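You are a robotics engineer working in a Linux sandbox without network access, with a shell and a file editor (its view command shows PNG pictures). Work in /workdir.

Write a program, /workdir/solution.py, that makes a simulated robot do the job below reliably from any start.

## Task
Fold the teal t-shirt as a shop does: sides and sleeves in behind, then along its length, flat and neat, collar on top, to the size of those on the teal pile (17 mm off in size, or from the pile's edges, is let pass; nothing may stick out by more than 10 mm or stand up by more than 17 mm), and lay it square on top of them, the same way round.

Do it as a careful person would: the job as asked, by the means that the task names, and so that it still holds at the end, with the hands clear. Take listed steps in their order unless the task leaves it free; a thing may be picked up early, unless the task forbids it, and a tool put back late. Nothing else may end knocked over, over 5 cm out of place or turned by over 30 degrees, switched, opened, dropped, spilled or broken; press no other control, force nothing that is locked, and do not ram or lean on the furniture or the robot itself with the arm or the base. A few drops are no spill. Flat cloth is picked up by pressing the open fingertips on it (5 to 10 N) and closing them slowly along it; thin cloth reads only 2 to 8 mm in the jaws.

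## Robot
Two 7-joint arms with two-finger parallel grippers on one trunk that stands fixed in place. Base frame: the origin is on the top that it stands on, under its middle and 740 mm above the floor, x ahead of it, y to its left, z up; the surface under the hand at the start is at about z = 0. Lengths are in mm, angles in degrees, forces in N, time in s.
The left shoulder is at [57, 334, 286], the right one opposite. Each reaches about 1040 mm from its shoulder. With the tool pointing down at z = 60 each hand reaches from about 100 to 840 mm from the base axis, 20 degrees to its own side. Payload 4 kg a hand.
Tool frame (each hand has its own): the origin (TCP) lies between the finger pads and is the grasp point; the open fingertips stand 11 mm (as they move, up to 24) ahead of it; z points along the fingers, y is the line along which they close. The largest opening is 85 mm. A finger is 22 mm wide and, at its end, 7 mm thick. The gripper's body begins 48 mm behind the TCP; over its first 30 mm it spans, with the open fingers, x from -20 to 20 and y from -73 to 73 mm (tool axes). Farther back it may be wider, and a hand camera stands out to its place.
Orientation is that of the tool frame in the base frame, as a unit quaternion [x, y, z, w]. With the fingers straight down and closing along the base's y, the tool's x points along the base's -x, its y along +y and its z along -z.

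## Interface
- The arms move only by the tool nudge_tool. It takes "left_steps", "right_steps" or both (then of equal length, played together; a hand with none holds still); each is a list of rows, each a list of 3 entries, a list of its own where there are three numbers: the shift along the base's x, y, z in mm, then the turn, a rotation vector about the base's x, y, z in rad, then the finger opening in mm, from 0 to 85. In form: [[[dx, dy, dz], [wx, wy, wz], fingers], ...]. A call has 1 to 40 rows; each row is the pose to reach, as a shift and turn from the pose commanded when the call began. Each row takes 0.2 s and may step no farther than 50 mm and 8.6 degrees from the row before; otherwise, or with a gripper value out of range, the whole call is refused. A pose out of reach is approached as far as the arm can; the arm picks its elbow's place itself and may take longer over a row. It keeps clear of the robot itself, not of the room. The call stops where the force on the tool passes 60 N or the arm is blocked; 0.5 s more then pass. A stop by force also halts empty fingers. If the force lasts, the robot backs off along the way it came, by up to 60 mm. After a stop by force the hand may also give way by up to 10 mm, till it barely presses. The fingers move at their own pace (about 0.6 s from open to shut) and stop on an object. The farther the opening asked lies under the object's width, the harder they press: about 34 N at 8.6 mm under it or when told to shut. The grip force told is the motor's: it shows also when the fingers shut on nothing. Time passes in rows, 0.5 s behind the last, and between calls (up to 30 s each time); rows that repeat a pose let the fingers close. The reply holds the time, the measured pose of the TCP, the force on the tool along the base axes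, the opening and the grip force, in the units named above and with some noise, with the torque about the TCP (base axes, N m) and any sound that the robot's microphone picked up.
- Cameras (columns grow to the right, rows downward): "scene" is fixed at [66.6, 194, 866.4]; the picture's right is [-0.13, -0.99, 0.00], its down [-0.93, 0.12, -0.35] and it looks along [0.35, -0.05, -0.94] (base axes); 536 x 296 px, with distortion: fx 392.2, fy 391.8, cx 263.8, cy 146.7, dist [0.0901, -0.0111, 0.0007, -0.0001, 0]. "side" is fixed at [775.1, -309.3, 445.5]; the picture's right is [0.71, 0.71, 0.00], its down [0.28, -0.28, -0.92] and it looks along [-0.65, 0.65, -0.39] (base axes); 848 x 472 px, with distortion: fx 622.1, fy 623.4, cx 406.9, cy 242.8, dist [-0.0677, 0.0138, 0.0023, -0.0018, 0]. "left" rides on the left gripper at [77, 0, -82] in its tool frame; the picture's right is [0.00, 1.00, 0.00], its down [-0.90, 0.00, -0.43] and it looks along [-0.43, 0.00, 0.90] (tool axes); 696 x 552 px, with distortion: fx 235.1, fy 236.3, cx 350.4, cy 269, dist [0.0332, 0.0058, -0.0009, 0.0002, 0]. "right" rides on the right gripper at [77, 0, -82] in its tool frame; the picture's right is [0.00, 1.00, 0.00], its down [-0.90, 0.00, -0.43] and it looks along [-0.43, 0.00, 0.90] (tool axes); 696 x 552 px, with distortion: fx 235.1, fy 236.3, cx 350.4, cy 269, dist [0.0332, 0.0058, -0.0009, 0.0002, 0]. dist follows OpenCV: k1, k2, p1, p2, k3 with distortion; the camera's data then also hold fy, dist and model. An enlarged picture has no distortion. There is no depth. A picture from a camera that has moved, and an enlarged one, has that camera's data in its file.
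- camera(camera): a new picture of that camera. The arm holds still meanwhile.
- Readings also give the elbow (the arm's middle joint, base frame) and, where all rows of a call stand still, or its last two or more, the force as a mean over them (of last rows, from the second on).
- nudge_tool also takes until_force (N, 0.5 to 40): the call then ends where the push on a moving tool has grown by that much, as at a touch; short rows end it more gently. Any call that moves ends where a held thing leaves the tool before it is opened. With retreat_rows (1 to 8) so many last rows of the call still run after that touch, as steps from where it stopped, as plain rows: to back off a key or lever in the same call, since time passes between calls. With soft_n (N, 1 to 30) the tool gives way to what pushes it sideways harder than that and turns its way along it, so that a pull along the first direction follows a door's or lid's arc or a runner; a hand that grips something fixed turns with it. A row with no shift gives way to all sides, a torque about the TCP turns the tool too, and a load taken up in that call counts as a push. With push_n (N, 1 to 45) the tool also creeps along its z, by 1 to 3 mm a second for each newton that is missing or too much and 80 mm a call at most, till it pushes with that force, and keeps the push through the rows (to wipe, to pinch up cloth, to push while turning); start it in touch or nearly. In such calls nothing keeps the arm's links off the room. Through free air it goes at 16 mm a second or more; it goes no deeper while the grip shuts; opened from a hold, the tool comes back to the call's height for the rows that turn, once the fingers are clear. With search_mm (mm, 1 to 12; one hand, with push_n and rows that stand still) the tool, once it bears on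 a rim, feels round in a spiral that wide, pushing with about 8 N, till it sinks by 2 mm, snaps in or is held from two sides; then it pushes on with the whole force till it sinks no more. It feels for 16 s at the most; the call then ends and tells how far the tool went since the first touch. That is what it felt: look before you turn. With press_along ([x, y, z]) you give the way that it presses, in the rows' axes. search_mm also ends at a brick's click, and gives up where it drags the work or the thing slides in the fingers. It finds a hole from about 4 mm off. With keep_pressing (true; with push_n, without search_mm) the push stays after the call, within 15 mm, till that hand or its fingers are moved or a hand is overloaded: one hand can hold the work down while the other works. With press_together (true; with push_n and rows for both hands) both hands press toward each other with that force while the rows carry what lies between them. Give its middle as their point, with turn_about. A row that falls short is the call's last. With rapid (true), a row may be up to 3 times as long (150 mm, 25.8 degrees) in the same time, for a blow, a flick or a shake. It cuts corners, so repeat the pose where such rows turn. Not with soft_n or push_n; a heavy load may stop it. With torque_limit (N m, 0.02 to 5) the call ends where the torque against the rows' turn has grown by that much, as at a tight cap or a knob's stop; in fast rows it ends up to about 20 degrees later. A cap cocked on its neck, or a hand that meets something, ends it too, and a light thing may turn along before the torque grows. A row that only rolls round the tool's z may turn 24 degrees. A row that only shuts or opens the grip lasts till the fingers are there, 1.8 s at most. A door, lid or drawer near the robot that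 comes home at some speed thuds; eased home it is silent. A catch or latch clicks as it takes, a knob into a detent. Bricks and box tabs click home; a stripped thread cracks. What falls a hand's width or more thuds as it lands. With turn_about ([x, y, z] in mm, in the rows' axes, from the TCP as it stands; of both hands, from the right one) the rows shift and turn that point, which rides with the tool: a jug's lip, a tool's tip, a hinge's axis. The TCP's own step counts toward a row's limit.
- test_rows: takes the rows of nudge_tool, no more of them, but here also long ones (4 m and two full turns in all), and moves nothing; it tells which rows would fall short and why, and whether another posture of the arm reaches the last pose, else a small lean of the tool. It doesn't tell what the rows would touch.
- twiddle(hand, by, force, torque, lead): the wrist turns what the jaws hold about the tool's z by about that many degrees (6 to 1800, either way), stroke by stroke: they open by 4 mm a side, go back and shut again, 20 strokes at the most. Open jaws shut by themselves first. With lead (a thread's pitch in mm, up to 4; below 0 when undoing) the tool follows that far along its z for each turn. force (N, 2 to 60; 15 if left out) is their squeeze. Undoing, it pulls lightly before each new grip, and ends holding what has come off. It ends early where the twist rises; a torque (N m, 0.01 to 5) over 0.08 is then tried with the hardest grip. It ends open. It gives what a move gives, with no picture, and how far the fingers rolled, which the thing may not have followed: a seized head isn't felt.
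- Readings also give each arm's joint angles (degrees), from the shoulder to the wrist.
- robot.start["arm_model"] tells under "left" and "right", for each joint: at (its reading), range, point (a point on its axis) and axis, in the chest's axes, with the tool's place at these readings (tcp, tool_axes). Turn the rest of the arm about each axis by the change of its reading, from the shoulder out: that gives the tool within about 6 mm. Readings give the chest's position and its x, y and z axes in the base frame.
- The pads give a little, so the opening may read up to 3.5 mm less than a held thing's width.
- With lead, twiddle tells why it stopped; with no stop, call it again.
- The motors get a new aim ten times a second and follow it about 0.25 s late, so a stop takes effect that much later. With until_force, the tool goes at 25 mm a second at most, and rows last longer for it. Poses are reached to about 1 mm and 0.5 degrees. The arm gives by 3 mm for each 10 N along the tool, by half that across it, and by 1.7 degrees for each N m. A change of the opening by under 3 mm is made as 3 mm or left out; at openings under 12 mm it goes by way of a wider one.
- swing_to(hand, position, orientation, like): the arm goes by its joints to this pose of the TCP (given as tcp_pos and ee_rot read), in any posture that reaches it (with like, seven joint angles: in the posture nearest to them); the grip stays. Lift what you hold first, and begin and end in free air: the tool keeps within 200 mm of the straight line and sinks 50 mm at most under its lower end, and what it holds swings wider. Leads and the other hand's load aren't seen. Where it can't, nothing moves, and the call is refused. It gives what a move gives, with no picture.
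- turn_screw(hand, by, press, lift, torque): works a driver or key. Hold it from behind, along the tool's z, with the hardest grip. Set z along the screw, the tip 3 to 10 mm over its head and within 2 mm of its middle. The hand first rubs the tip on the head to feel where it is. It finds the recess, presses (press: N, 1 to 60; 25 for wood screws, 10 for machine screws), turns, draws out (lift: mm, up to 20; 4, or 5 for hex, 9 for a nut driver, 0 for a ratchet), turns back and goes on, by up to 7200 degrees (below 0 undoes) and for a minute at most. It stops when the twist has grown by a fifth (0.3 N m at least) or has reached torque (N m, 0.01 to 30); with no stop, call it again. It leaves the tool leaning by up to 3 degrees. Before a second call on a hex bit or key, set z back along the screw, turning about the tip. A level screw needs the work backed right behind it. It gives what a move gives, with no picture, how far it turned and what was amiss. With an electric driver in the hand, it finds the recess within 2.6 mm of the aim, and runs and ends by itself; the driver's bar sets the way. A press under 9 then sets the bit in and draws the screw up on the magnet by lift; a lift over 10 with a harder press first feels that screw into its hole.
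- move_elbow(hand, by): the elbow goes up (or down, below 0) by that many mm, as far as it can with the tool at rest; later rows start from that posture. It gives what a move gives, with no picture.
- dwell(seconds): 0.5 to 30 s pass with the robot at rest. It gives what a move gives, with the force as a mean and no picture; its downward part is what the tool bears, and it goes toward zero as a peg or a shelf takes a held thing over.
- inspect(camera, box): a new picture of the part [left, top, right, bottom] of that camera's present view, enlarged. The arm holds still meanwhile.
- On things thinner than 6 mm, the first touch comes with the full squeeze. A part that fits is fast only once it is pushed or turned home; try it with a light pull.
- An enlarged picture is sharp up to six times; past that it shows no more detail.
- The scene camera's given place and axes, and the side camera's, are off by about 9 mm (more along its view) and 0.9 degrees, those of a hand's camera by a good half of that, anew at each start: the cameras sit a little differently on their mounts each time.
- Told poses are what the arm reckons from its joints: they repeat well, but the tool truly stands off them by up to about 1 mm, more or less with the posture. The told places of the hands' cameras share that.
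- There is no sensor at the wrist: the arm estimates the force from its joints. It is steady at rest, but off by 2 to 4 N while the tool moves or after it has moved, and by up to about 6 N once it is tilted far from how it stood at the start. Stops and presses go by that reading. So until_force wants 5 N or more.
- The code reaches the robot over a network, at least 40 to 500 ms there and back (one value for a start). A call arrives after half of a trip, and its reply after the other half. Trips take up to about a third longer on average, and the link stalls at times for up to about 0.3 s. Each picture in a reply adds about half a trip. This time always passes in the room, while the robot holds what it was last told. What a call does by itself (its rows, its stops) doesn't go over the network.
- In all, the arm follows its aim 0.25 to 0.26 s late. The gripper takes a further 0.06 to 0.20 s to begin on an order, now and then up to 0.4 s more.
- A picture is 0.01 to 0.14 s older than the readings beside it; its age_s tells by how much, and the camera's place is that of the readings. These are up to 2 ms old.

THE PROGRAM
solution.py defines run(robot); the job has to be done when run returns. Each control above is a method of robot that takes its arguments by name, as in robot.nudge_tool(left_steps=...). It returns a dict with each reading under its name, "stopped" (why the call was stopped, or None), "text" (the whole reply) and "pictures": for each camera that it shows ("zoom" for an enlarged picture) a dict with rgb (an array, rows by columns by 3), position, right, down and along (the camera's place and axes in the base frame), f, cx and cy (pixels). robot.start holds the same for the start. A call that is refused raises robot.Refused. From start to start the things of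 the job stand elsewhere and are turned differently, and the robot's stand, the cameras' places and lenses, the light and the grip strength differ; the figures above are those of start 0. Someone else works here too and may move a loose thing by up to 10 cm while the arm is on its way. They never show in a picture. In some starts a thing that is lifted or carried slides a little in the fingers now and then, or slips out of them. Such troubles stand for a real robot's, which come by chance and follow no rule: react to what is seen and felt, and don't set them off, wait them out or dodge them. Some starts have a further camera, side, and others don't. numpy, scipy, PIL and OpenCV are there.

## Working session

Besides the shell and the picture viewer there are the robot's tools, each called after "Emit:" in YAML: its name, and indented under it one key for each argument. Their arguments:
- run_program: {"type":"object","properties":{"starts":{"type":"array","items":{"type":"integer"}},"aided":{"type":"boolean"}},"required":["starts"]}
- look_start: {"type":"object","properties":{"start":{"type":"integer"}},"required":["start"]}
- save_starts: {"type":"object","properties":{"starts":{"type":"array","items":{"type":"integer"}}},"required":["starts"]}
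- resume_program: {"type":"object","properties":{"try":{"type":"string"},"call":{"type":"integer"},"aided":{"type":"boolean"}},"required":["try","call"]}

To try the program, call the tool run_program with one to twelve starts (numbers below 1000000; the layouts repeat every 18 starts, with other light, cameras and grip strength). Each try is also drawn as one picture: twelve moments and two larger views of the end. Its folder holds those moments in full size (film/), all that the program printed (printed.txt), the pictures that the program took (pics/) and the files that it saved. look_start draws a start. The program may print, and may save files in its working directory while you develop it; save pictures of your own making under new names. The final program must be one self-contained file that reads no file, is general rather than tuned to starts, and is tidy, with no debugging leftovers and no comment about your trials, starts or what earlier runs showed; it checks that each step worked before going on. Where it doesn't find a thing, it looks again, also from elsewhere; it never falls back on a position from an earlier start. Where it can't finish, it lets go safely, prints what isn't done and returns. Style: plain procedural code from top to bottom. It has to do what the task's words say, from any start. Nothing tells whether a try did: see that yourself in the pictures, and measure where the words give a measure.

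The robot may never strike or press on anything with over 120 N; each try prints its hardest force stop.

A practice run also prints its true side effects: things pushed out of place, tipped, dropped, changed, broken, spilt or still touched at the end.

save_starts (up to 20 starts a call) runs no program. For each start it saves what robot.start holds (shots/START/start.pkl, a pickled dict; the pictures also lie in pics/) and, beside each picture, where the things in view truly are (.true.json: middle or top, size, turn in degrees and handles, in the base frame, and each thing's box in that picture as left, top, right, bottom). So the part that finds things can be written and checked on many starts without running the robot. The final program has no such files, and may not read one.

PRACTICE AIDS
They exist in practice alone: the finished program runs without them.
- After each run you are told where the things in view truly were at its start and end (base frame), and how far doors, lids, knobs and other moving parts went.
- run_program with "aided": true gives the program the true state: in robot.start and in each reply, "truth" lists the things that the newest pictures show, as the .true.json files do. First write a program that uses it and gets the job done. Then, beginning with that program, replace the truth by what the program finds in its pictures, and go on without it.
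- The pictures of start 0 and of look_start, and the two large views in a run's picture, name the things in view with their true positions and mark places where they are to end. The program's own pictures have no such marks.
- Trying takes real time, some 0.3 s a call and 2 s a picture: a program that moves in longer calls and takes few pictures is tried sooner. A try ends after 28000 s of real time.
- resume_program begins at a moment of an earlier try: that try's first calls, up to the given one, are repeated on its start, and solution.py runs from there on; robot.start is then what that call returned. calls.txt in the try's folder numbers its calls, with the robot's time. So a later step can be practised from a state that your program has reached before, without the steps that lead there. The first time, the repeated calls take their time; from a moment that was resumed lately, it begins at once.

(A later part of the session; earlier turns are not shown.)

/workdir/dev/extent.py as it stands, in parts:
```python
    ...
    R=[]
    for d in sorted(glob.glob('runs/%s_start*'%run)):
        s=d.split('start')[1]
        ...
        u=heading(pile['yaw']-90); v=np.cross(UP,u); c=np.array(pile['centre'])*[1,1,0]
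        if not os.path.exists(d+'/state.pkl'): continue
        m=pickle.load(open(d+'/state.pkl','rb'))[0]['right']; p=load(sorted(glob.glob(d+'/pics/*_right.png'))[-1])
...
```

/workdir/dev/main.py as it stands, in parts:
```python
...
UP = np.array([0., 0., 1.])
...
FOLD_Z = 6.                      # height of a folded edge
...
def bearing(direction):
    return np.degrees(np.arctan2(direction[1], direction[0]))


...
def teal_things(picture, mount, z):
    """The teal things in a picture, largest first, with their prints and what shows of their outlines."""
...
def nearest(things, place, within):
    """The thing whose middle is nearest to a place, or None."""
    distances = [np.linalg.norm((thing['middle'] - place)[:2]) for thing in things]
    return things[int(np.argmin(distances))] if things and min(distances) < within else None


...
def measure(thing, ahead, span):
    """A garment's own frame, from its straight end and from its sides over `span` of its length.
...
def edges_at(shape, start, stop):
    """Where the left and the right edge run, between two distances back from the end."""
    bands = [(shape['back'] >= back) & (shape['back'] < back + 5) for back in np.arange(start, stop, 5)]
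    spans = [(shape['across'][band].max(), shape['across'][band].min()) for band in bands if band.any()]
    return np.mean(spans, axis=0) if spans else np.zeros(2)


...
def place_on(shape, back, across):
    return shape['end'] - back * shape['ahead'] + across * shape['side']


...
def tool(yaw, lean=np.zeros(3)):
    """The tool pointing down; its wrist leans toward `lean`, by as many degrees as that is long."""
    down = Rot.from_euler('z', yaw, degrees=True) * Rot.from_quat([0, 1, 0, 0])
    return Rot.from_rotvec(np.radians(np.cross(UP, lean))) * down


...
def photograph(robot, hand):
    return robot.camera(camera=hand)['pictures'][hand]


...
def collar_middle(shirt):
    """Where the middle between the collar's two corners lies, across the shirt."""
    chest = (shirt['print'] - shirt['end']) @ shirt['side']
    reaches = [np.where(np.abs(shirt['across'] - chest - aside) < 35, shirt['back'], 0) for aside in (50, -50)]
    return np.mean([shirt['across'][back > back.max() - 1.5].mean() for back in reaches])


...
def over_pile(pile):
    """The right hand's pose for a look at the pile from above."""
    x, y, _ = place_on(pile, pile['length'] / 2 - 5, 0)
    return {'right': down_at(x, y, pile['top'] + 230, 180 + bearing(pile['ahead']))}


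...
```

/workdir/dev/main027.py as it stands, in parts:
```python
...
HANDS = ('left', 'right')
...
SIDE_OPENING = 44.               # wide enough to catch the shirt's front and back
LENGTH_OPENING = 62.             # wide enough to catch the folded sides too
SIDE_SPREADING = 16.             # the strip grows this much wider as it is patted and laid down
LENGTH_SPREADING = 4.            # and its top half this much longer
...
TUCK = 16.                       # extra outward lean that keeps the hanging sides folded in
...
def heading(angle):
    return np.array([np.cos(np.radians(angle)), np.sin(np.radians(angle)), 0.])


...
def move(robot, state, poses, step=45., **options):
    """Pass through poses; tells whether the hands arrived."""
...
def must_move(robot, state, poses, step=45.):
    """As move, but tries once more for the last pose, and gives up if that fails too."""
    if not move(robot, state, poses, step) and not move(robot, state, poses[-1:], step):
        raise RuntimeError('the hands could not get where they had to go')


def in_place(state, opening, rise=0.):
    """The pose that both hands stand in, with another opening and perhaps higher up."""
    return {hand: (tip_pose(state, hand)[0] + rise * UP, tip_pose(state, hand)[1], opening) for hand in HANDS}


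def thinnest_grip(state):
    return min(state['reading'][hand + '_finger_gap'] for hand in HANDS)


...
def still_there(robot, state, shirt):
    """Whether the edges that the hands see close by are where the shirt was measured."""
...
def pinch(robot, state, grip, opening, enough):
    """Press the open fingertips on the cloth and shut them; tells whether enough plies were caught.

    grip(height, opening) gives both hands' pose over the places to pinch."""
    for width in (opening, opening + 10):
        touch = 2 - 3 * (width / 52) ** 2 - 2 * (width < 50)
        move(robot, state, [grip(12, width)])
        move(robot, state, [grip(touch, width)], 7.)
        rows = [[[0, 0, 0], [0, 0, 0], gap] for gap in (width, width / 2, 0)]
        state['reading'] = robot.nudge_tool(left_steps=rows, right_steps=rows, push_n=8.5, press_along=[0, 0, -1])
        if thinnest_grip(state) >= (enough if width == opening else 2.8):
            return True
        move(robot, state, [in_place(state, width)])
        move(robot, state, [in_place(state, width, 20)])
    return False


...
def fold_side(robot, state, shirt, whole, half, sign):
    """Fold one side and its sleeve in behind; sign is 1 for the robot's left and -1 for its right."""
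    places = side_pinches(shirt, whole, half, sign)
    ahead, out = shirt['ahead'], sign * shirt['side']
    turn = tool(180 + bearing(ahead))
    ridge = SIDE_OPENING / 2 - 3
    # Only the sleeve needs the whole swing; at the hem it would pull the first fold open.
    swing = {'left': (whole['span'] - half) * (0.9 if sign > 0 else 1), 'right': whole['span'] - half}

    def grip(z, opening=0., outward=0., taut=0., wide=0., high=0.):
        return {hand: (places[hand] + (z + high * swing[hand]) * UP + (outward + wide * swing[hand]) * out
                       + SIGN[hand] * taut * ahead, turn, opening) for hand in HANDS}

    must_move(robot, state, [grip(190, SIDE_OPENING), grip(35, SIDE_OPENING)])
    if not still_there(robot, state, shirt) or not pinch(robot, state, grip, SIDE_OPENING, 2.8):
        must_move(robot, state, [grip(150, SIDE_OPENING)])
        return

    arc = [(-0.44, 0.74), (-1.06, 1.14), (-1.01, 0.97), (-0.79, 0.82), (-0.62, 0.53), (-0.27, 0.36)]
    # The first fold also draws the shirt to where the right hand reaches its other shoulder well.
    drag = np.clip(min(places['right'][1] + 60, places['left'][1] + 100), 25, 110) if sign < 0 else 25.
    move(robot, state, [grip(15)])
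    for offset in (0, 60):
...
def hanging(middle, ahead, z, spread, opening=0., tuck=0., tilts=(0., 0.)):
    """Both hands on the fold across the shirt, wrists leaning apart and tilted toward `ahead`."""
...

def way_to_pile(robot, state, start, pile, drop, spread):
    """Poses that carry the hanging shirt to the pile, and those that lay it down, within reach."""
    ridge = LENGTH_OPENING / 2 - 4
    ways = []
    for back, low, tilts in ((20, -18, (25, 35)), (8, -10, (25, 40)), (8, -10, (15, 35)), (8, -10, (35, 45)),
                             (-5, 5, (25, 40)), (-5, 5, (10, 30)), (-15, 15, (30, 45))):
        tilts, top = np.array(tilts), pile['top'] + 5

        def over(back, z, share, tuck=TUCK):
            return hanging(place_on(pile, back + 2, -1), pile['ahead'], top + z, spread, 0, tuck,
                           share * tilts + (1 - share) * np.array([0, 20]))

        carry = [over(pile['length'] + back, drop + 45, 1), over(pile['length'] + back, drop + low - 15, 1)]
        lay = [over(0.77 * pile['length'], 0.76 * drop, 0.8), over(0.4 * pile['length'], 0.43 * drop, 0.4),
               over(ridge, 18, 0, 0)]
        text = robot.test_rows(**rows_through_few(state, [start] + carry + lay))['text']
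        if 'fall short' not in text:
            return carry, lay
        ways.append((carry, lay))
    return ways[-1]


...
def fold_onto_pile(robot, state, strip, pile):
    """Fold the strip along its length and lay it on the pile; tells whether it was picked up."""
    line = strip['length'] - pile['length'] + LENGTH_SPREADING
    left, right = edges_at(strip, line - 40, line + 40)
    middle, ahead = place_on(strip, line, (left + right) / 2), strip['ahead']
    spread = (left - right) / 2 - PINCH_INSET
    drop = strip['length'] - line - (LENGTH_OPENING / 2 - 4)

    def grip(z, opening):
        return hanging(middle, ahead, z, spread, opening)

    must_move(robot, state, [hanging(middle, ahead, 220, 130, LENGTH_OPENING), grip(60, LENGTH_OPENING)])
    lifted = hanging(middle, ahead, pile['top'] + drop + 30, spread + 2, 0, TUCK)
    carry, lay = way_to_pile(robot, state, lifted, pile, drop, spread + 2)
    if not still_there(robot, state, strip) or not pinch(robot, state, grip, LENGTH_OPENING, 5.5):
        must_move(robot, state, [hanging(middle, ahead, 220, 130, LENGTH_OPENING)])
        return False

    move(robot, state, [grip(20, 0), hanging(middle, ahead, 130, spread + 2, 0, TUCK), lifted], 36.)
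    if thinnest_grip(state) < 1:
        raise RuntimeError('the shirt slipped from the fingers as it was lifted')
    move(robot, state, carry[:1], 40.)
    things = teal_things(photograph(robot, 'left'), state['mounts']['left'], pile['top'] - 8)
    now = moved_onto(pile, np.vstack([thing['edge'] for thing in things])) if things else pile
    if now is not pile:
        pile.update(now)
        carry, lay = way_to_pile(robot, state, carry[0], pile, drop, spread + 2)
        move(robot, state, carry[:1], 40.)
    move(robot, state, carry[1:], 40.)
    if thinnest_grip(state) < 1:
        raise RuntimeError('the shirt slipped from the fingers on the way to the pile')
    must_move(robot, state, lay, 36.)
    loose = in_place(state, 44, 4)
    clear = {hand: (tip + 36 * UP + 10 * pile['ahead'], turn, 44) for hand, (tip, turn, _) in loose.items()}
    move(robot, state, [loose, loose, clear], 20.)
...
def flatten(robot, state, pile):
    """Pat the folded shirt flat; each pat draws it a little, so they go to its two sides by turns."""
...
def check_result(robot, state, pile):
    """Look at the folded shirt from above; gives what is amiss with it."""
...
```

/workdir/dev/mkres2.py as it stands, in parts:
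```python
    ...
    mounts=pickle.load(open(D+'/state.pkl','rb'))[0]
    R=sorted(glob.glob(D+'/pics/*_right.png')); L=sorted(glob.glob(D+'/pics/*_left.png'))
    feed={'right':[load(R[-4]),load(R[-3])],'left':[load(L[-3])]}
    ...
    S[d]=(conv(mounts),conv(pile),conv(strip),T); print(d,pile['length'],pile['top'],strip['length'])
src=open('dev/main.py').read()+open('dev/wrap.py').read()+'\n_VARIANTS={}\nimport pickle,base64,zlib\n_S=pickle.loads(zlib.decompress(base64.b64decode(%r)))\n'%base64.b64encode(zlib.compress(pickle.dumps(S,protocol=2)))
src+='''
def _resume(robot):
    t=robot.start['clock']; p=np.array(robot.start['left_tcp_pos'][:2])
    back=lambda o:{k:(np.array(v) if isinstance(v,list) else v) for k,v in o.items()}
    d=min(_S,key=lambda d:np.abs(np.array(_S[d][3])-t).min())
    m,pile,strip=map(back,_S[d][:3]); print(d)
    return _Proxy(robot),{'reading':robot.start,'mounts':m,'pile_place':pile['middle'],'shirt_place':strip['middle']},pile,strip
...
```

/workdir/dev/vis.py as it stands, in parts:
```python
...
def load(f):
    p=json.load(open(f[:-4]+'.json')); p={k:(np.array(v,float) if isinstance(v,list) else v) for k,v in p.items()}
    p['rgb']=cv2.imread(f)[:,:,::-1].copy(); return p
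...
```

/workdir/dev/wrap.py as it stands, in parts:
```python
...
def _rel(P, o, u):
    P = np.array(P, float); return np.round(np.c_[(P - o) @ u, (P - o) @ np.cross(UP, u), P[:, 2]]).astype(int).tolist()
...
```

Emit:
resume_program:
  try: "029_start5434"
  call: 82
  aided: true

```text
start 5434: the program ran to its end; ended at 241 s after 9 calls; force stops 0; side effects: day tee is still touched; picture: runs/031_start5434/film.png
truly, at the start (base frame, mm): teal t-shirt middle [381.0, 65.0, 2.0], its own corners (two of the hem, then the upper outer ends) [[619.0, -93.0, 2.0], [606.0, 240.0, 2.0], [256.0, 312.0, 3.0], [276.0, -192.0, 3.0]], the middle of its top edge [178.0, 57.0, 2.0], 100% lying open; folded teal t-shirt middle [337.0, -411.0, 31.0], turned 95.0 degrees; folded teal t-shirt middle [323.0, -407.0, 10.0], turned 92.0 degrees
truly, at the end (base frame, mm): teal t-shirt middle [387.0, 56.0, 140.0], its own corners (two of the hem, then the upper outer ends) [[399.0, 25.0, 32.0], [396.0, 92.0, 34.0], [381.0, 38.0, 71.0], [391.0, 87.0, 83.0]], the middle of its top edge [366.0, 49.0, 37.0], 10% lying open
029_start5434
{'stopped': None, 'left_tcp_pos': [385.9, 124.9, 29.8], 'left_ft_force': [0.3, -1.1, 7.6], 'left_mean force': [-0.18, -1.05, 9.66], 'left_finger_gap': 5.2, 'left_gripper_force': 43.1, 'right_tcp_pos': [391.1, -6.8, 29.7], 'right_ft_force': [-2.5, 0.2, 9.3], 'right_mean force': [-3.12, -0.3, 9.41], 'right_finger_gap': 6.3, 'right_gripper_force': 28.6}
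clock: 232.8
left_tcp_pos: [385.9, 124.9, 29.8]
left_ee_rot: [0.693, -0.672, 0.191, 0.178]
left_ft_force: [0.3, -1.1, 7.6]
left_mean force: [-0.18, -1.05, 9.66]
left_wrist_torque: [0.13, 0.03, 0.25]
left_finger_gap: 5.2
left_gripper_force: 43.1
left_joint angles: [-19.8, 48.9, -39.9, 129.6, -15.1, 3
1 camera {'camera': 'left'}
2 camera {'camera': 'right'}
3 dwell t=235.8 | l 386,125,29.8 Fz7.7 gap 5.2/43 | r 391,-7,29.7 Fz9.3 gap 6.3/29  
4 nudge t=236.7 | l 384,125,46.0 Fz-1.6 gap 5.2/43 | r 389,-8,44.5 Fz-3.4 gap 6.3/28  
5 camera {'camera': 'left'}
6 camera {'camera': 'right'}
7 nudge t=240.1 | l 385,125,246.7 Fz-1.7 gap 5.2/43 | r 390,-8,244.4 Fz-0.6 gap 6.3/28  
8 camera {'camera': 'left'}
9 camera {'camera': 'right'}
```

```bash
cd /workdir && python3 - <<'E'
import cv2,numpy as np,glob
F=sorted(glob.glob('runs/031_start5434/pics/*.png')); print(F)
F=[f for f in F if 'scene' not in f and 'side' not in f][-6:]
ims=[np.clip(cv2.imread(f)[60:500,130:570]*1.4,0,255).astype(np.uint8) for f in F]
cv2.imwrite('/tmp/s.png',np.vstack([np.hstack(ims[0::2]),np.hstack(ims[1::2])]))
E
cat > dev/y2.py <<'E'
def run(robot):
    robot,state,pile,strip=_resume(robot)
    globals().update(still_there=lambda *a:True, pinch=lambda *a:True)
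    _mm=must_move; n=[0]
    def mm(*a,**k):
        n[0]+=1
        if n[0]>1: _mm(*a,**k)
    globals()['must_move']=mm
    fold_onto_pile(robot,state,strip,pile)
    flatten(robot,state,pile)
    print(check_result(robot,state,pile))
    print([l for l in open('log.txt') if 'END' in l])
E
python3 dev/mkres2.py dev/y2.py 029_start5434
python3 - <<'E'
import glob,re
import numpy as np
A=[];B=[]
for d in sorted(glob.glob('/workdir/runs/0[12]*_start*')):
    try: L=open(d+'/log.txt').read().split('\n')
    except: continue
    idx=[i for i,l in enumerate(L) if l.startswith('## pinch')]
    if len(idx)!=3: continue
    for k,i in enumerate(idx):
        for g,f in re.findall(r'gap ([\d.]+)/(\d+)',L[i-1]): (B if k==2 else A).append((float(g),float(f)))
for n,X in (('side',np.array(A)),('last',np.array(B))):
    for lo,hi in ((0,12),(12,18),(18,25),(25,35),(35,60)):
        x=X[(X[:,1]>=lo)&(X[:,1]<hi),0]
        if len(x): print(n,lo,hi,len(x),x.min(),round(x.mean(),1),x.max())
E
```

```text
['runs/031_start5434/pics/110_left.png', 'runs/031_start5434/pics/111_right.png', 'runs/031_start5434/pics/114_left.png', 'runs/031_start5434/pics/115_right.png', 'runs/031_start5434/pics/117_left.png', 'runs/031_start5434/pics/118_right.png']
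029_start5434 222.10814071548137 36.25749906764622 430.90489245108046
side 0 12 367 3.5 4.6 6.9
side 12 18 56 3.5 4.1 6.9
side 18 25 50 3.5 4.0 7.5
side 25 35 69 3.0 3.9 8.2
side 35 60 30 3.2 3.6 4.5
last 0 12 16 7.2 8.0 8.8
last 12 18 119 6.4 7.6 8.8
last 18 25 121 5.9 7.5 9.1
last 25 35 27 6.0 7.5 8.7
last 35 60 3 8.0 8.2 8.5
```

View /tmp/s.png

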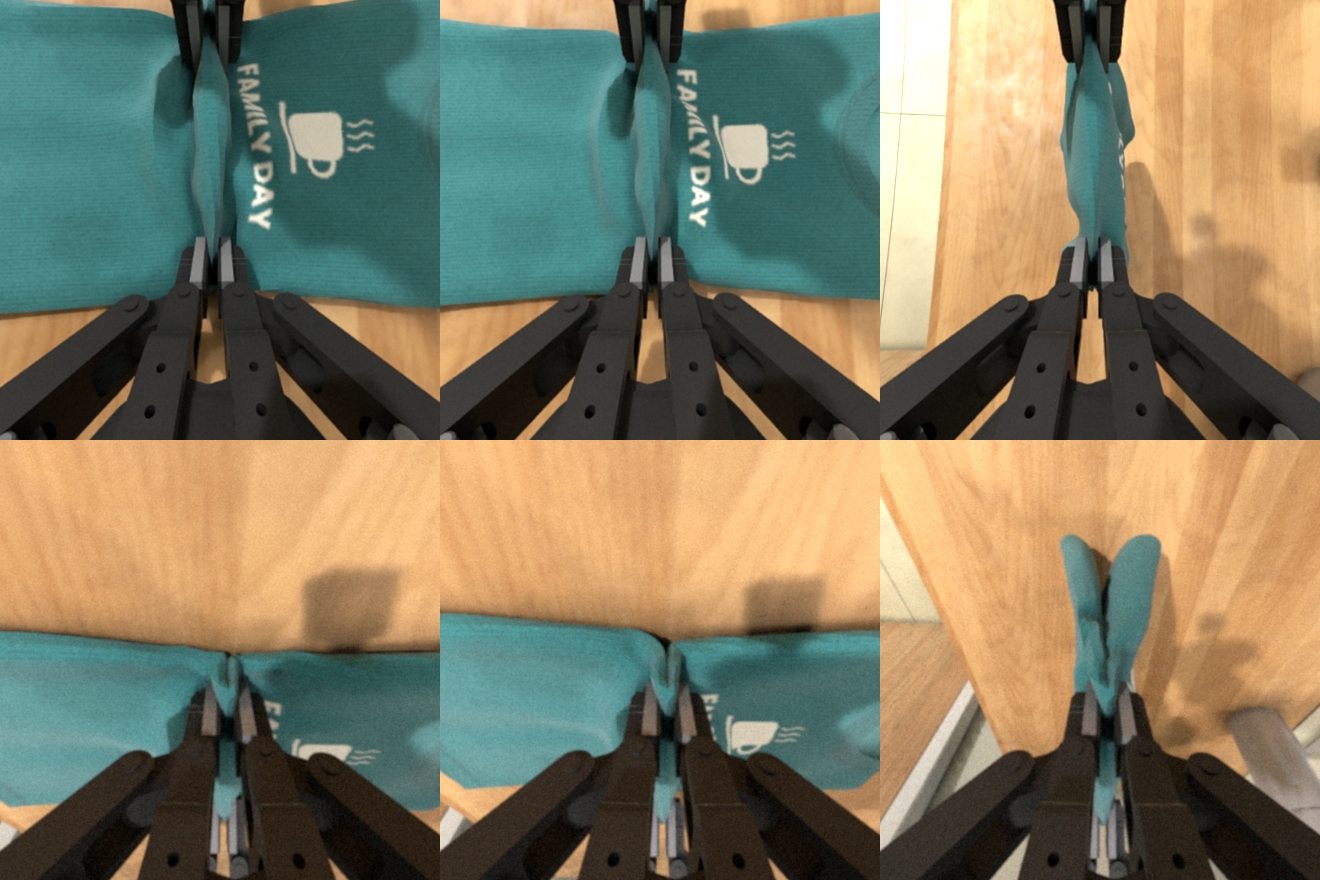

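Emit:
resume_program:
  try: "029_start5434"
  call: 82
  aided: true

```text
start 5434: the program ran to its end; ended at 316 s after 24 calls; force stops 0; side effects: none; picture: runs/032_start5434/film.png
truly, at the start (base frame, mm): teal t-shirt middle [381.0, 65.0, 2.0], its own corners (two of the hem, then the upper outer ends) [[619.0, -93.0, 2.0], [606.0, 240.0, 2.0], [256.0, 312.0, 3.0], [276.0, -192.0, 3.0]], the middle of its top edge [178.0, 57.0, 2.0], 100% lying open; folded teal t-shirt middle [337.0, -411.0, 31.0], turned 95.0 degrees; folded teal t-shirt middle [323.0, -407.0, 10.0], turned 92.0 degrees
truly, at the end (base frame, mm): teal t-shirt middle [344.0, -414.0, 52.0], its own corners (two of the hem, then the upper outer ends) [[250.0, -434.0, 52.0], [241.0, -390.0, 50.0], [299.0, -467.0, 57.0], [282.0, -411.0, 52.0]], the middle of its top edge [237.0, -431.0, 47.0], 27% lying open; folded teal t-shirt middle [337.0, -411.0, 31.0], turned 95.0 degrees; folded teal t-shirt middle [323.0, -407.0, 10.0], turned 92.0 degrees
029_start5434
[]
["## check_result ([], 'END', [[-89, -15, 52], [-94, 29, 50], [-43, -52, 57], [-55, 5, 52], [-101, -11, 47]], [[-87, -108, 46], [105, -87, 48], [103, 84, 49], [-91, 91, 60]], 72.0, 364)\n"]
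```

```bash
cd /workdir && python3 - <<'E'
s=open('dev/main.py').read()
def rep(a,b):
    global s
    assert s.count(a)==1,a
    s=s.replace(a,b)
rep('''    """Press the open fingertips on the cloth and shut them; tells whether enough plies were caught.

    grip(height, opening) gives both hands' pose over the places to pinch."""
    for width in (opening, opening + 10):
''','''    """Press the open fingertips on the cloth and shut them; gives the height of the ridge in them.

    grip(height, opening) gives both hands' pose over the places to pinch. Gives None if too few
    plies were caught."""
    ridge = 0.
    for width in (opening, opening + 10):
''')
rep('''        if thinnest_grip(state) >= (enough if width == opening else 2.8):
            return True
        move(robot, state, [in_place(state, width)])
        move(robot, state, [in_place(state, width, 20)])
    return False
''','''        ridge += width / 2 - 4
        if thinnest_grip(state) >= (enough if width == opening else TWO_PLIES):
            return ridge
        # A part of the ridge stays when the fingers open, and the next pinch takes it up too.
        ridge *= 0.55 * np.mean([state['reading'][hand + '_finger_gap'] >= TWO_PLIES for hand in HANDS])
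        move(robot, state, [in_place(state, width)])
        move(robot, state, [in_place(state, width, 20)])
    return None
''')
rep("pinch(robot, state, grip, SIDE_OPENING, 2.8)","pinch(robot, state, grip, SIDE_OPENING, TWO_PLIES)")
rep('''SIDE_SPREADING = 16. ''','''TWO_PLIES = 2.8                  # the least that the jaws read on a pinch of front and back
FOUR_PLIES = 4.7                 # and on a pinch that has a folded side in it too
SIDE_SPREADING = 16. ''')
rep('''def way_to_pile(robot, state, start, pile, drop, spread):
    """Poses that carry the hanging shirt to the pile, and those that lay it down, within reach."""
    ridge = LENGTH_OPENING / 2 - 4
''','''def way_to_pile(robot, state, start, pile, ridge, drop, spread):
    """Poses that carry the hanging shirt to the pile, and those that lay it down, within reach."""
''')
rep('''    drop = strip['length'] - line - (LENGTH_OPENING / 2 - 4)

''','''
''')
rep('''    lifted = hanging(middle, ahead, pile['top'] + drop + 30, spread + 2, 0, TUCK)
    carry, lay = way_to_pile(robot, state, lifted, pile, drop, spread + 2)
    if not still_there(robot, state, strip) or not pinch(robot, state, grip, LENGTH_OPENING, 5.5):
        must_move(robot, state, [hanging(middle, ahead, 220, 130, LENGTH_OPENING)])
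        return False

''','''    ridge = still_there(robot, state, strip) and pinch(robot, state, grip, LENGTH_OPENING, FOUR_PLIES)
    if not ridge:
        must_move(robot, state, [hanging(middle, ahead, 220, 130, LENGTH_OPENING)])
        return False

    drop = strip['length'] - line - ridge
    lifted = hanging(middle, ahead, pile['top'] + drop + 30, spread + 2, 0, TUCK)
    carry, lay = way_to_pile(robot, state, lifted, pile, ridge, drop, spread + 2)
''')
rep("way_to_pile(robot, state, carry[0], pile, drop, spread + 2)","way_to_pile(robot, state, carry[0], pile, ridge, drop, spread + 2)")
open('dev/main.py','w').write(s)
E
diff dev/main027.py dev/main.py | head -5
cat > dev/y3.py <<'E'
def _skip_first_move():
    _mm=must_move; n=[0]
    def mm(*a,**k):
        n[0]+=1
        if n[0]>1: _mm(*a,**k)
    globals()['must_move']=mm
def run(robot):
    robot,state,pile,strip=_resume(robot)
    globals().update(still_there=lambda *a:True, FOUR_PLIES=12)
    _skip_first_move()
    fold_onto_pile(robot,state,strip,pile)
    flatten(robot,state,pile)
    print(check_result(robot,state,pile))
    print(*[l for l in open('log.txt') if l.startswith('##')])
E
python3 dev/mkres2.py dev/y3.py 029_start5434 028_start5414 029_start5429 029_start5425; for s in 028_start5414 029_start5429 029_start5425; do grep -A3 test_rows runs/$s/calls.txt | tr '\n' ';'; echo; done
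```

```text
24a25,26
> TWO_PLIES = 2.8                  # the least that the jaws read on a pinch of front and back
> FOUR_PLIES = 4.7                 # and on a pinch that has a folded side in it too
399c401
<     """Press the open fingertips on the cloth and shut them; tells whether enough plies were caught.
029_start5434 222.10814071548137 36.25749906764622 430.90489245108046
028_start5414 222.3072407344106 34.60290829667218 431.35409282905727
029_start5429 220.35691969958648 37.73981522204531 432.57297929441665
029_start5425 221.18013892044596 38.71274566722025 433.5658072383065
83 219.2 s test_rows;84 219.3 s camera;85 219.9 s camera;86 221.6 s nudge_tool;
77 219.5 s test_rows;78 219.8 s camera;79 220.8 s camera;80 222.6 s nudge_tool;
77 214.1 s test_rows;78 214.3 s camera;79 215.4 s camera;80 217.5 s nudge_tool;
```

Emit:
resume_program:
  try: "029_start5434"
  call: 79
  aided: true

```text
start 5434: the program ran to its end; ended at 327 s after 32 calls; force stops 0; side effects: none; picture: runs/033_start5434/film.png
truly, at the start (base frame, mm): teal t-shirt middle [381.0, 65.0, 2.0], its own corners (two of the hem, then the upper outer ends) [[619.0, -93.0, 2.0], [606.0, 240.0, 2.0], [256.0, 312.0, 3.0], [276.0, -192.0, 3.0]], the middle of its top edge [178.0, 57.0, 2.0], 100% lying open; folded teal t-shirt middle [337.0, -411.0, 31.0], turned 95.0 degrees; folded teal t-shirt middle [323.0, -407.0, 10.0], turned 92.0 degrees
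truly, at the end (base frame, mm): teal t-shirt middle [342.0, -407.0, 53.0], its own corners (two of the hem, then the upper outer ends) [[233.0, -443.0, 50.0], [258.0, -389.0, 56.0], [288.0, -453.0, 57.0], [287.0, -423.0, 52.0]], the middle of its top edge [238.0, -412.0, 51.0], 27% lying open; folded teal t-shirt middle [337.0, -411.0, 31.0], turned 95.0 degrees; folded teal t-shirt middle [323.0, -407.0, 10.0], turned 92.0 degrees
029_start5434
[]
## pinch (np.float64(46.85), [6.6, 8.4])
 ## check_result ([], 'END', [[-106, -23, 50], [-77, 29, 56], [-52, -38, 57], [-51, -8, 52], [-99, 8, 51]], [[-88, -92, 56], [102, -79, 56], [108, 82, 55], [-86, 106, 53]], 70.0, 554)
```

Emit:
resume_program:
  try: "028_start5414"
  call: 85
  aided: true

```text
start 5414: the program ran to its end; ended at 321 s after 32 calls; force stops 0; side effects: none; picture: runs/034_start5414/film.png
truly, at the start (base frame, mm): teal t-shirt middle [344.0, 73.0, 2.0], its own corners (two of the hem, then the upper outer ends) [[584.0, -81.0, 2.0], [566.0, 251.0, 2.0], [216.0, 318.0, 3.0], [243.0, -186.0, 3.0]], the middle of its top edge [141.0, 62.0, 2.0], 100% lying open; folded teal t-shirt middle [378.0, -401.0, 31.0], turned 122.0 degrees; folded teal t-shirt middle [366.0, -397.0, 10.0], turned 119.0 degrees
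truly, at the end (base frame, mm): teal t-shirt middle [378.0, -398.0, 52.0], its own corners (two of the hem, then the upper outer ends) [[296.0, -479.0, 49.0], [276.0, -439.0, 52.0], [351.0, -460.0, 56.0], [347.0, -407.0, 55.0]], the middle of its top edge [285.0, -445.0, 55.0], 28% lying open; folded teal t-shirt middle [378.0, -401.0, 31.0], turned 122.0 degrees; folded teal t-shirt middle [366.0, -397.0, 10.0], turned 119.0 degrees
028_start5414
["its width is +18 mm off the pile's"]
## pinch (np.float64(46.85), [8.1, 8.1])
 ## check_result (["its width is +18 mm off the pile's"], 'END', [[-111, -23, 49], [-107, 22, 52], [-54, -36, 56], [-29, 11, 55], [-102, 12, 55]], [[-107, -81, 48], [99, -79, 52], [99, 90, 48], [-107, 79, 51]], 69.0, 523)
```

Emit:
resume_program:
  try: "029_start5429"
  call: 79
  aided: true

```text
start 5429: the program ran to its end; ended at 319 s after 32 calls; force stops 0; side effects: none; picture: runs/035_start5429/film.png
truly, at the start (base frame, mm): teal t-shirt middle [370.0, 96.0, 2.0], its own corners (two of the hem, then the upper outer ends) [[611.0, -57.0, 2.0], [592.0, 276.0, 2.0], [241.0, 342.0, 3.0], [270.0, -162.0, 3.0]], the middle of its top edge [167.0, 85.0, 2.0], 100% lying open; folded teal t-shirt middle [342.0, -350.0, 31.0], turned 94.0 degrees; folded teal t-shirt middle [328.0, -345.0, 10.0], turned 91.0 degrees
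truly, at the end (base frame, mm): teal t-shirt middle [344.0, -348.0, 52.0], its own corners (two of the hem, then the upper outer ends) [[245.0, -367.0, 52.0], [239.0, -350.0, 53.0], [277.0, -385.0, 57.0], [293.0, -319.0, 51.0]], the middle of its top edge [240.0, -355.0, 57.0], 28% lying open; folded teal t-shirt middle [342.0, -350.0, 31.0], turned 94.0 degrees; folded teal t-shirt middle [328.0, -345.0, 10.0], turned 91.0 degrees
029_start5429
[]
## pinch (np.float64(46.85), [7.6, 8.4])
 ## check_result ([], 'END', [[-98, -10, 52], [-103, 7, 53], [-67, -30, 57], [-47, 34, 51], [-102, 2, 57]], [[-77, -100, 37], [97, -87, 52], [99, 84, 52], [-91, 101, 47]], 67.0, 457)
```

```bash
cd /workdir && cat > dev/stripw.py <<'E'
import sys,glob,pickle,subprocess,os; sys.path.insert(0,'dev')
from vis import load
from main import *
R=[]
for run in sys.argv[1:]:
    fin={l.split()[0]:list(map(float,l.split()[1:])) for l in subprocess.run(['python3','dev/extent.py',run],capture_output=True,text=True).stdout.split('\n') if l.split() and l.split()[0].isdigit()}
    for d in sorted(glob.glob('runs/%s_start*'%run)):
        s=d.split('start')[1]; m=pickle.load(open(d+'/state.pkl','rb'))[0]['left']; L=sorted(glob.glob(d+'/pics/*_left.png'))
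        def sh(f,span):
            th=max(teal_things(load(f),m,FOLD_Z),key=lambda t:t['area']); return measure(th,th['middle']-th['print'],span)
        try: a,b,c=sh(L[-6],.5),sh(L[-4],.85),sh(L[-3],.85)
        except Exception as e: print(s,e); continue
        r=[]
        for st in (a,b,c):
            cm=collar_middle(st); Ln=st['length']
            l,rr=edges_at(st,Ln-70,Ln-45); r+=[cm-rr] if st is a else [cm-rr,l-cm]
        r+=[np.ptp(edges_at(c,x,x+20)) for x in (10,110,205,290,365)]
        f=fin[s]; r+=[f[6],f[9],f[11]]
        R.append(r); print(s,*['%5.0f'%x for x in r])
R=np.array(R); print('    ',*['%5s'%x for x in 'r1 r2 l2 r3 l3 wH w110 wF w290 wS W fS cS'.split()])
print('mean',*['%5.0f'%x for x in R.mean(0)]); print('  sd',*['%5.1f'%x for x in R.std(0)]); print('corW',*['%5.2f'%x for x in np.corrcoef(R.T)[-3]])
E
python3 dev/stripw.py 027 028 029
```

```text
5400    88    95    82    96    86   169   169   174   175   182   194   193     9
5401    89    93    85    95    87   163   165   168   173   182   200   200    -1
5402    89    96    86    97    94   173   173   178   181   192   197   196    -0
5403    90    94    88    95    90   171   168   172   176   185   200   200    -4
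5404    89    85    86    88    87   161   164   167   168   174   199   196     3
5405    93    93    87    94    88   170   170   172   176   182   193   192    -2
5406    89    90    85    88    93   176   172   172   174   181   190   188     3
5407    88    89    88    93    88   175   174   175   174   181   194   194    -3
5408    96    83    94    86    95   177   173   171   173   182   187   186     2
5409    97    93    88    96    89   168   171   174   175   185   198   197     1
5410    86    88    87    90    87   170   169   170   170   177   185   184    -4
5411    91    93    86    95    87   167   172   173   175   182   197   196     5
5412    87    89    85    87    91   168   169   168   174   179   189   187    -3
5413    88    90    85    91    90   168   170   172   174   181   201   200     6
5414    93    94    85    97    87   171   174   176   177   184   209   207     5
5415    92    89    89    92    91   186   181   179   177   182   193   189    -9
5416    90    93    86    95    87   163   165   169   173   182   189   188     0
5417    89    93    85    96    86   172   169   172   174   182   198   197     1
5418    87    92    84    93    88   171   169   170   172   181   194   194    11
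5419    90    92    85    95    85   174   173   173   173   181   191   191     2
5420    90    94    85    93    90   178   175   174   176   184   200   195    -1
5421    93    96    83    95    91   163   167   169   176   186   198   198     6
5422    93    95    88    95    90   178   177   179   179   185   200   199     3
5423    88    89    88    89    93   169   170   170   174   182   191   191    -4
5424    90    93    85    96    87   172   171   174   176   183   197   197    -1
5425    91    92    84    95    87   174   175   174   175   183   191   184     5
5426    90    90    86    92    91   175   174   173   175   183   185   185     1
5427    88    91    85    92    88   173   171   171   173   180   200   199    -5
5428    90    94    85    93    90   172   172   175   175   184   200   195    -2
5429    89    91    86    95    88   176   172   176   176   183   199   199    -2
5430    88    89    88    90    89   169   172   173   175   179   189   186    -3
5431    88    92    85    94    86   171   172   173   174   180   197   195    -3
5432    89    97    80    98    89   171   172   176   177   187   194   192     9
5433    90    92    84    91    92   174   173   174   176   182   203   202     3
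5434    93    88    91    88    96   186   179   176   177   184   197   196    -3
5435    90    91    86    92    91   172   173   172   174   183   195   193    -7
        r1    r2    l2    r3    l3    wH  w110    wF  w290    wS     W    fS    cS
mean    90    92    86    93    89   172   171   173   175   182   195   194     0
  sd   2.3   3.0   2.4   3.1   2.6   5.3   3.5   2.9   2.2   2.9   5.2   5.4   4.5
corW  0.16  0.41 -0.21  0.41 -0.12 -0.04  0.03  0.26  0.30  0.32  1.00  0.96  0.14
```

```bash
cd /workdir && sed -i 's/ridge \*= 0.55 \*/ridge *= 0.45 */' dev/main.py && cat > dev/y4.py <<'E'
def look(robot,state,pile,tag):
    must_move(robot, state, [over_pile(pile)])
    things = teal_things(photograph(robot, 'right'), state['mounts']['right'], pile['top'] + 18)
    packet = nearest(things, pile['middle'], 120)
    back, across = (pile['end'] - packet['outline']) @ pile['ahead'], (packet['outline'] - pile['end']) @ pile['side']
    T=robot.truth['shirt']; P=robot.truth.get('pile')
    print(tag,'back %.0f %.0f'%(back.min(),back.max()),'edges',[(b,round(across[abs(back-b)<6].max()),round(across[abs(back-b)<6].min())) for b in (25,80,130,160,185)],'W %.0f'%np.ptp(across),'top',T['top_z'],_rel(T['own_corners']+[T['neck']],pile['end'],pile['ahead']),P and P['centre'])
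def push(robot,state,pile,sign,back,to,z,opening=56.):
    turn=tool(90+bearing(pile['ahead']))
    at=lambda across,zz:{'right':(place_on(pile,back,sign*(across+11))+(pile['top']+zz)*UP,turn,opening)}
    must_move(robot,state,[at(125,100),at(125,z)])
    move(robot,state,[at(to,z),at(to,z),at(to,z)],6.)
    must_move(robot,state,[at(115,z),at(115,100)],20.)
def run(robot):
    robot,state,pile,strip=_resume(robot)
    print(pile['top'],pile['width'],pile['length'])
    look(robot,state,pile,'before')
    push(robot,state,pile,1,pile['length']-68,90,5)
    look(robot,state,pile,'left 90')
    push(robot,state,pile,-1,pile['length']-68,90,5)
    look(robot,state,pile,'right 90')
    push(robot,state,pile,1,pile['length']-68,84,5)
    look(robot,state,pile,'left 84')
    push(robot,state,pile,-1,pile['length']-68,84,5)
    look(robot,state,pile,'right 84')
    robot.dwell(seconds=3)
    look(robot,state,pile,'later')
    print(*[l for l in open('log.txt') if 'nudge' in l][:6])
E
python3 dev/mkres2.py dev/y4.py 028_start5414 029_start5433 028_start5418 028_start5413 029_start5427
```

```text
028_start5414 222.3072407344106 34.60290829667218 431.35409282905727
029_start5433 222.10205498491598 37.8239251780916 437.1386214044265
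028_start5418 220.18652587404782 38.62298101533821 434.0649831343183
028_start5413 220.68753012410397 39.68815482530283 437.0572035099144
029_start5427 221.24985262192126 38.404139766701974 434.9760615392817
```

Emit:
resume_program:
  try: "028_start5414"
  call: 111
  aided: true

```text
start 5414: the program ran to its end; ended at 366 s after 25 calls; force stops 0; side effects: none; picture: runs/036_start5414/film.png
truly, at the start (base frame, mm): teal t-shirt middle [344.0, 73.0, 2.0], its own corners (two of the hem, then the upper outer ends) [[584.0, -81.0, 2.0], [566.0, 251.0, 2.0], [216.0, 318.0, 3.0], [243.0, -186.0, 3.0]], the middle of its top edge [141.0, 62.0, 2.0], 100% lying open; folded teal t-shirt middle [378.0, -401.0, 31.0], turned 122.0 degrees; folded teal t-shirt middle [366.0, -397.0, 10.0], turned 119.0 degrees
truly, at the end (base frame, mm): teal t-shirt middle [384.0, -393.0, 52.0], its own corners (two of the hem, then the upper outer ends) [[314.0, -499.0, 49.0], [300.0, -439.0, 53.0], [353.0, -453.0, 55.0], [352.0, -399.0, 59.0]], the middle of its top edge [282.0, -433.0, 50.0], 28% lying open; folded teal t-shirt middle [380.0, -404.0, 31.0], turned 122.0 degrees; folded teal t-shirt middle [367.0, -398.0, 10.0], turned 119.0 degrees
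028_start5414
34.60290829667218 185.92932989117963 222.3072407344106
before back -4 221 edges [(25, 92, -87), (80, 100, -86), (130, 105, -90), (160, 110, -95), (185, 109, -98)] W 209 top 71.0 [[-218, -46, 48], [-196, 14, 53], [-159, -27, 55], [-131, 19, 59], [-208, 29, 50]] [378.0, -401.0, 31.0]
left 90 back -4 221 edges [(25, 92, -88), (80, 99, -87), (130, 104, -91), (160, 108, -96), (185, 105, -100)] W 209 top 71.0 [[-217, -47, 48], [-196, 12, 53], [-159, -29, 55], [-131, 18, 59], [-209, 27, 50]] [379.0, -402.0, 31.0]
right 90 back -4 220 edges [(25, 92, -87), (80, 99, -86), (130, 104, -91), (160, 108, -95), (185, 105, -97)] W 207 top 71.0 [[-217, -47, 48], [-196, 12, 53], [-159, -29, 55], [-131, 18, 59], [-209, 27, 50]] [379.0, -402.0, 31.0]
left 84 back -4 220 edges [(25, 90, -89), (80, 97, -89), (130, 103, -93), (160, 105, -98), (185, 102, -100)] W 208 top 71.0 [[-217, -50, 48], [-196, 10, 53], [-159, -31, 55], [-131, 15, 59], [-209, 24, 50]] [380.0, -404.0, 31.0]
right 84 back -4 220 edges [(25, 90, -89), (80, 97, -89), (130, 103, -91), (160, 105, -95), (185, 102, -95)] W 203 top 71.0 [[-216, -48, 49], [-196, 10, 53], [-159, -30, 55], [-131, 16, 59], [-208, 25, 50]] [380.0, -404.0, 31.0]
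later back -4 221 edges [(25, 90, -89), (80, 97, -89), (130, 102, -92), (160, 105, -96), (185, 102, -96)] W 203 top 71.0 [[-216, -48, 49], [-196, 10, 53], [-159, -30, 55], [-131, 16, 59], [-208, 25, 50]] [380.0, -404.0, 31.0]
1 nudge t=308.0 | l 429,100,324.3 Fz0.7 gap 85.1/0 | r 381,-400,288.3 Fz-1.0 gap 84.7/0  
 3 nudge t=314.4 | l 429,100,324.2 Fz0.9 gap 85.1/0 | r 271,-310,74.8 Fz-0.9 gap 55.9/0  TEXT ['right hand out of reach, approached as far as the arm can: row 15 (row 15: joint 4 at its end (1 is at the shoulder); short by 12.0 mm and 0.0 degrees)']
 4 nudge t=316.7 | l 429,100,324.2 Fz0.7 gap 85.1/0 | r 286,-340,63.8 Fz0.3 gap 55.9/0  
 5 nudge t=318.8 | l 429,100,324.1 Fz0.7 gap 85.1/0 | r 273,-319,158.4 Fz-1.9 gap 55.9/0  
 6 nudge t=321.8 | l 429,100,324.2 Fz0.5 gap 85.1/0 | r 382,-400,289.0 Fz-0.7 gap 84.7/0  
 8 nudge t=326.7 | l 429,100,324.3 Fz0.6 gap 85.1/0 | r 414,-540,62.5 Fz0.3 gap 55.9/0
```

```bash
cd /workdir && python3 - <<'E'
s=open('dev/y4.py').read()
a=s.index("    push(robot,state,pile,1,pile['length']-68,90,5)"); b=s.index("    robot.dwell")
s=s[:a]+'''    for to in (82,72):
      for sign in (1,-1):
        push(robot,state,pile,sign,pile['length']-68,to,12)
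        look(robot,state,pile,'%d %d'%(sign,to))
'''+s[b:]
s=s.replace("turn=tool(90+bearing(pile['ahead']))","turn=tool(90+bearing(pile['ahead']),12*heading(0))").replace("    print(*[l for l in open('log.txt') if 'nudge' in l][:6])\n","    print(*[l for l in open('log.txt') if 'TEXT' in l])\n")
open('dev/y4.py','w').write(s)
E
python3 dev/mkres2.py dev/y4.py 028_start5414 029_start5433 028_start5418 028_start5413 029_start5427 >/dev/null
```

```text
(no output)
```

Emit:
resume_program:
  try: "028_start5414"
  call: 111
  aided: true

```text
start 5414: the program ran to its end; ended at 364 s after 25 calls; force stops 0; side effects: none; picture: runs/037_start5414/film.png
truly, at the start (base frame, mm): teal t-shirt middle [344.0, 73.0, 2.0], its own corners (two of the hem, then the upper outer ends) [[584.0, -81.0, 2.0], [566.0, 251.0, 2.0], [216.0, 318.0, 3.0], [243.0, -186.0, 3.0]], the middle of its top edge [141.0, 62.0, 2.0], 100% lying open; folded teal t-shirt middle [378.0, -401.0, 31.0], turned 122.0 degrees; folded teal t-shirt middle [366.0, -397.0, 10.0], turned 119.0 degrees
truly, at the end (base frame, mm): teal t-shirt middle [392.0, -404.0, 53.0], its own corners (two of the hem, then the upper outer ends) [[322.0, -505.0, 43.0], [308.0, -451.0, 54.0], [360.0, -463.0, 60.0], [360.0, -410.0, 59.0]], the middle of its top edge [288.0, -445.0, 53.0], 27% lying open; folded teal t-shirt middle [390.0, -416.0, 31.0], turned 123.0 degrees; folded teal t-shirt middle [372.0, -404.0, 10.0], turned 119.0 degrees
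028_start5414
34.60290829667218 185.92932989117963 222.3072407344106
before back -4 221 edges [(25, 92, -87), (80, 99, -86), (130, 105, -90), (160, 110, -95), (185, 109, -98)] W 209 top 71.0 [[-218, -46, 48], [-196, 14, 53], [-159, -27, 55], [-131, 19, 59], [-208, 29, 50]] [378.0, -401.0, 31.0]
1 82 back -5 220 edges [(25, 84, -95), (80, 92, -95), (130, 96, -101), (160, 100, -105), (185, 98, -109)] W 210 top 71.0 [[-216, -57, 49], [-195, 4, 53], [-158, -36, 55], [-130, 10, 59], [-208, 18, 50]] [383.0, -408.0, 31.0]
-1 82 back -5 219 edges [(25, 84, -95), (80, 92, -94), (130, 96, -96), (160, 101, -102), (185, 98, -105)] W 208 top 71.0 [[-216, -55, 47], [-195, 4, 53], [-158, -36, 55], [-130, 10, 59], [-208, 19, 50]] [383.0, -408.0, 31.0]
1 72 back -5 218 edges [(25, 74, -106), (80, 81, -106), (130, 85, -109), (160, 89, -116), (185, 87, -119)] W 210 top 71.0 [[-214, -69, 47], [-194, -9, 53], [-157, -49, 55], [-130, -2, 59], [-207, 6, 50]] [390.0, -416.0, 31.0]
-1 72 back -6 218 edges [(25, 75, -105), (80, 82, -104), (130, 85, -106), (160, 90, -107), (185, 87, -108)] W 198 top 75.0 [[-213, -57, 43], [-196, -4, 54], [-158, -42, 60], [-130, 3, 59], [-209, 12, 53]] [390.0, -416.0, 31.0]
later back -6 218 edges [(25, 75, -105), (80, 82, -104), (130, 86, -106), (160, 90, -108), (185, 87, -107)] W 199 top 75.0 [[-213, -57, 43], [-196, -4, 54], [-158, -42, 60], [-130, 3, 59], [-209, 12, 53]] [390.0, -416.0, 31.0]
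```

Emit:
resume_program:
  try: "029_start5433"
  call: 105
  aided: true

```text
start 5433: the program ran to its end; ended at 342 s after 25 calls; force stops 0; side effects: none; picture: runs/038_start5433/film.png
truly, at the start (base frame, mm): teal t-shirt middle [386.0, 96.0, 2.0], its own corners (two of the hem, then the upper outer ends) [[623.0, -64.0, 2.0], [612.0, 269.0, 2.0], [264.0, 344.0, 3.0], [279.0, -160.0, 3.0]], the middle of its top edge [183.0, 89.0, 2.0], 100% lying open; folded teal t-shirt middle [390.0, -340.0, 31.0], turned 104.0 degrees; folded teal t-shirt middle [377.0, -341.0, 10.0], turned 101.0 degrees
truly, at the end (base frame, mm): teal t-shirt middle [400.0, -337.0, 54.0], its own corners (two of the hem, then the upper outer ends) [[303.0, -380.0, 50.0], [313.0, -358.0, 58.0], [354.0, -390.0, 61.0], [352.0, -351.0, 55.0]], the middle of its top edge [293.0, -356.0, 57.0], 27% lying open; folded teal t-shirt middle [390.0, -340.0, 31.0], turned 104.0 degrees; folded teal t-shirt middle [377.0, -341.0, 10.0], turned 101.0 degrees
029_start5433
37.8239251780916 185.71182504159856 222.10205498491598
before back -6 221 edges [(25, 88, -89), (80, 94, -91), (130, 98, -94), (160, 102, -96), (185, 105, -97)] W 202 top 72.0 [[-206, -16, 50], [-190, 2, 58], [-158, -38, 60], [-150, -1, 55], [-208, 10, 58]] [390.0, -340.0, 31.0]
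1 82 back -6 221 edges [(25, 88, -89), (80, 93, -91), (130, 95, -94), (160, 101, -96), (185, 104, -97)] W 202 top 72.0 [[-205, -17, 50], [-190, 2, 58], [-158, -39, 60], [-150, -1, 55], [-209, 9, 58]] [390.0, -340.0, 31.0]
-1 82 back -6 221 edges [(25, 89, -88), (80, 93, -91), (130, 96, -92), (160, 102, -96), (185, 105, -96)] W 201 top 72.0 [[-205, -17, 50], [-190, 2, 58], [-158, -39, 60], [-150, -1, 55], [-209, 9, 58]] [390.0, -340.0, 31.0]
1 72 back -6 221 edges [(25, 88, -89), (80, 92, -91), (130, 92, -92), (160, 100, -96), (185, 105, -97)] W 202 top 72.0 [[-205, -17, 50], [-190, 2, 58], [-158, -39, 60], [-150, -1, 55], [-209, 9, 57]] [390.0, -340.0, 31.0]
-1 72 back -6 221 edges [(25, 88, -89), (80, 92, -91), (130, 92, -91), (160, 100, -96), (185, 104, -96)] W 201 top 72.0 [[-205, -17, 50], [-190, 2, 58], [-158, -39, 61], [-150, -1, 55], [-209, 9, 57]] [390.0, -340.0, 31.0]
later back -6 221 edges [(25, 88, -89), (80, 92, -91), (130, 92, -91), (160, 100, -96), (185, 104, -96)] W 201 top 72.0 [[-205, -17, 50], [-190, 2, 58], [-158, -39, 61], [-150, -1, 55], [-209, 9, 57]] [390.0, -340.0, 31.0]
```

```bash
cd /workdir && python3 - <<'E'
s=open('dev/main.py').read()
def rep(a,b):
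    global s
    assert s.count(a)==1,a
    s=s.replace(a,b)
rep("SIDE_SPREADING = 16. ","SIDE_SPREADING = 18. ")
rep("    ridge = SIDE_OPENING / 2 - 3\n","")
rep("""    if not still_there(robot, state, shirt) or not pinch(robot, state, grip, SIDE_OPENING, TWO_PLIES):
""","""    ridge = still_there(robot, state, shirt) and pinch(robot, state, grip, SIDE_OPENING, TWO_PLIES)
    if not ridge:
""")
open('dev/main.py','w').write(s)
E
cp dev/main.py solution.py && cp dev/main.py dev/main039.py && python3 -c "import solution" && diff dev/main027.py solution.py; awk 'length>120' solution.py; python3 -m pyflakes solution.py 2>&1 | head
```

```text
25c25,27
< SIDE_SPREADING = 16.             # the strip grows this much wider as it is patted and laid down
---
> TWO_PLIES = 2.8                  # the least that the jaws read on a pinch of front and back
> FOUR_PLIES = 4.7                 # and on a pinch that has a folded side in it too
> SIDE_SPREADING = 18.             # the strip grows this much wider as it is patted and laid down
399c401
<     """Press the open fingertips on the cloth and shut them; tells whether enough plies were caught.
---
>     """Press the open fingertips on the cloth and shut them; gives the height of the ridge in them.
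401c403,405
<     grip(height, opening) gives both hands' pose over the places to pinch."""
---
>     grip(height, opening) gives both hands' pose over the places to pinch. Gives None if too few
>     plies were caught."""
>     ridge = 0.
408,409c412,416
<         if thinnest_grip(state) >= (enough if width == opening else 2.8):
<             return True
---
>         ridge += width / 2 - 4
>         if thinnest_grip(state) >= (enough if width == opening else TWO_PLIES):
>             return ridge
>         # A part of the ridge stays when the fingers open, and the next pinch takes it up too.
>         ridge *= 0.45 * np.mean([state['reading'][hand + '_finger_gap'] >= TWO_PLIES for hand in HANDS])
412c419
<     return False
---
>     return None
467d473
<     ridge = SIDE_OPENING / 2 - 3
476c482,483
<     if not still_there(robot, state, shirt) or not pinch(robot, state, grip, SIDE_OPENING, 2.8):
---
>     ridge = still_there(robot, state, shirt) and pinch(robot, state, grip, SIDE_OPENING, TWO_PLIES)
>     if not ridge:
550c557
< def way_to_pile(robot, state, start, pile, drop, spread):
---
> def way_to_pile(robot, state, start, pile, ridge, drop, spread):
552d558
<     ridge = LENGTH_OPENING / 2 - 4
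589d594
<     drop = strip['length'] - line - (LENGTH_OPENING / 2 - 4)
595,597c600,601
<     lifted = hanging(middle, ahead, pile['top'] + drop + 30, spread + 2, 0, TUCK)
<     carry, lay = way_to_pile(robot, state, lifted, pile, drop, spread + 2)
<     if not still_there(robot, state, strip) or not pinch(robot, state, grip, LENGTH_OPENING, 5.5):
---
>     ridge = still_there(robot, state, strip) and pinch(robot, state, grip, LENGTH_OPENING, FOUR_PLIES)
>     if not ridge:
600a605,607
>     drop = strip['length'] - line - ridge
>     lifted = hanging(middle, ahead, pile['top'] + drop + 30, spread + 2, 0, TUCK)
>     carry, lay = way_to_pile(robot, state, lifted, pile, ridge, drop, spread + 2)
609c616
<         carry, lay = way_to_pile(robot, state, carry[0], pile, drop, spread + 2)
---
>         carry, lay = way_to_pile(robot, state, carry[0], pile, ridge, drop, spread + 2)
python3.13: No module named pyflakes
```

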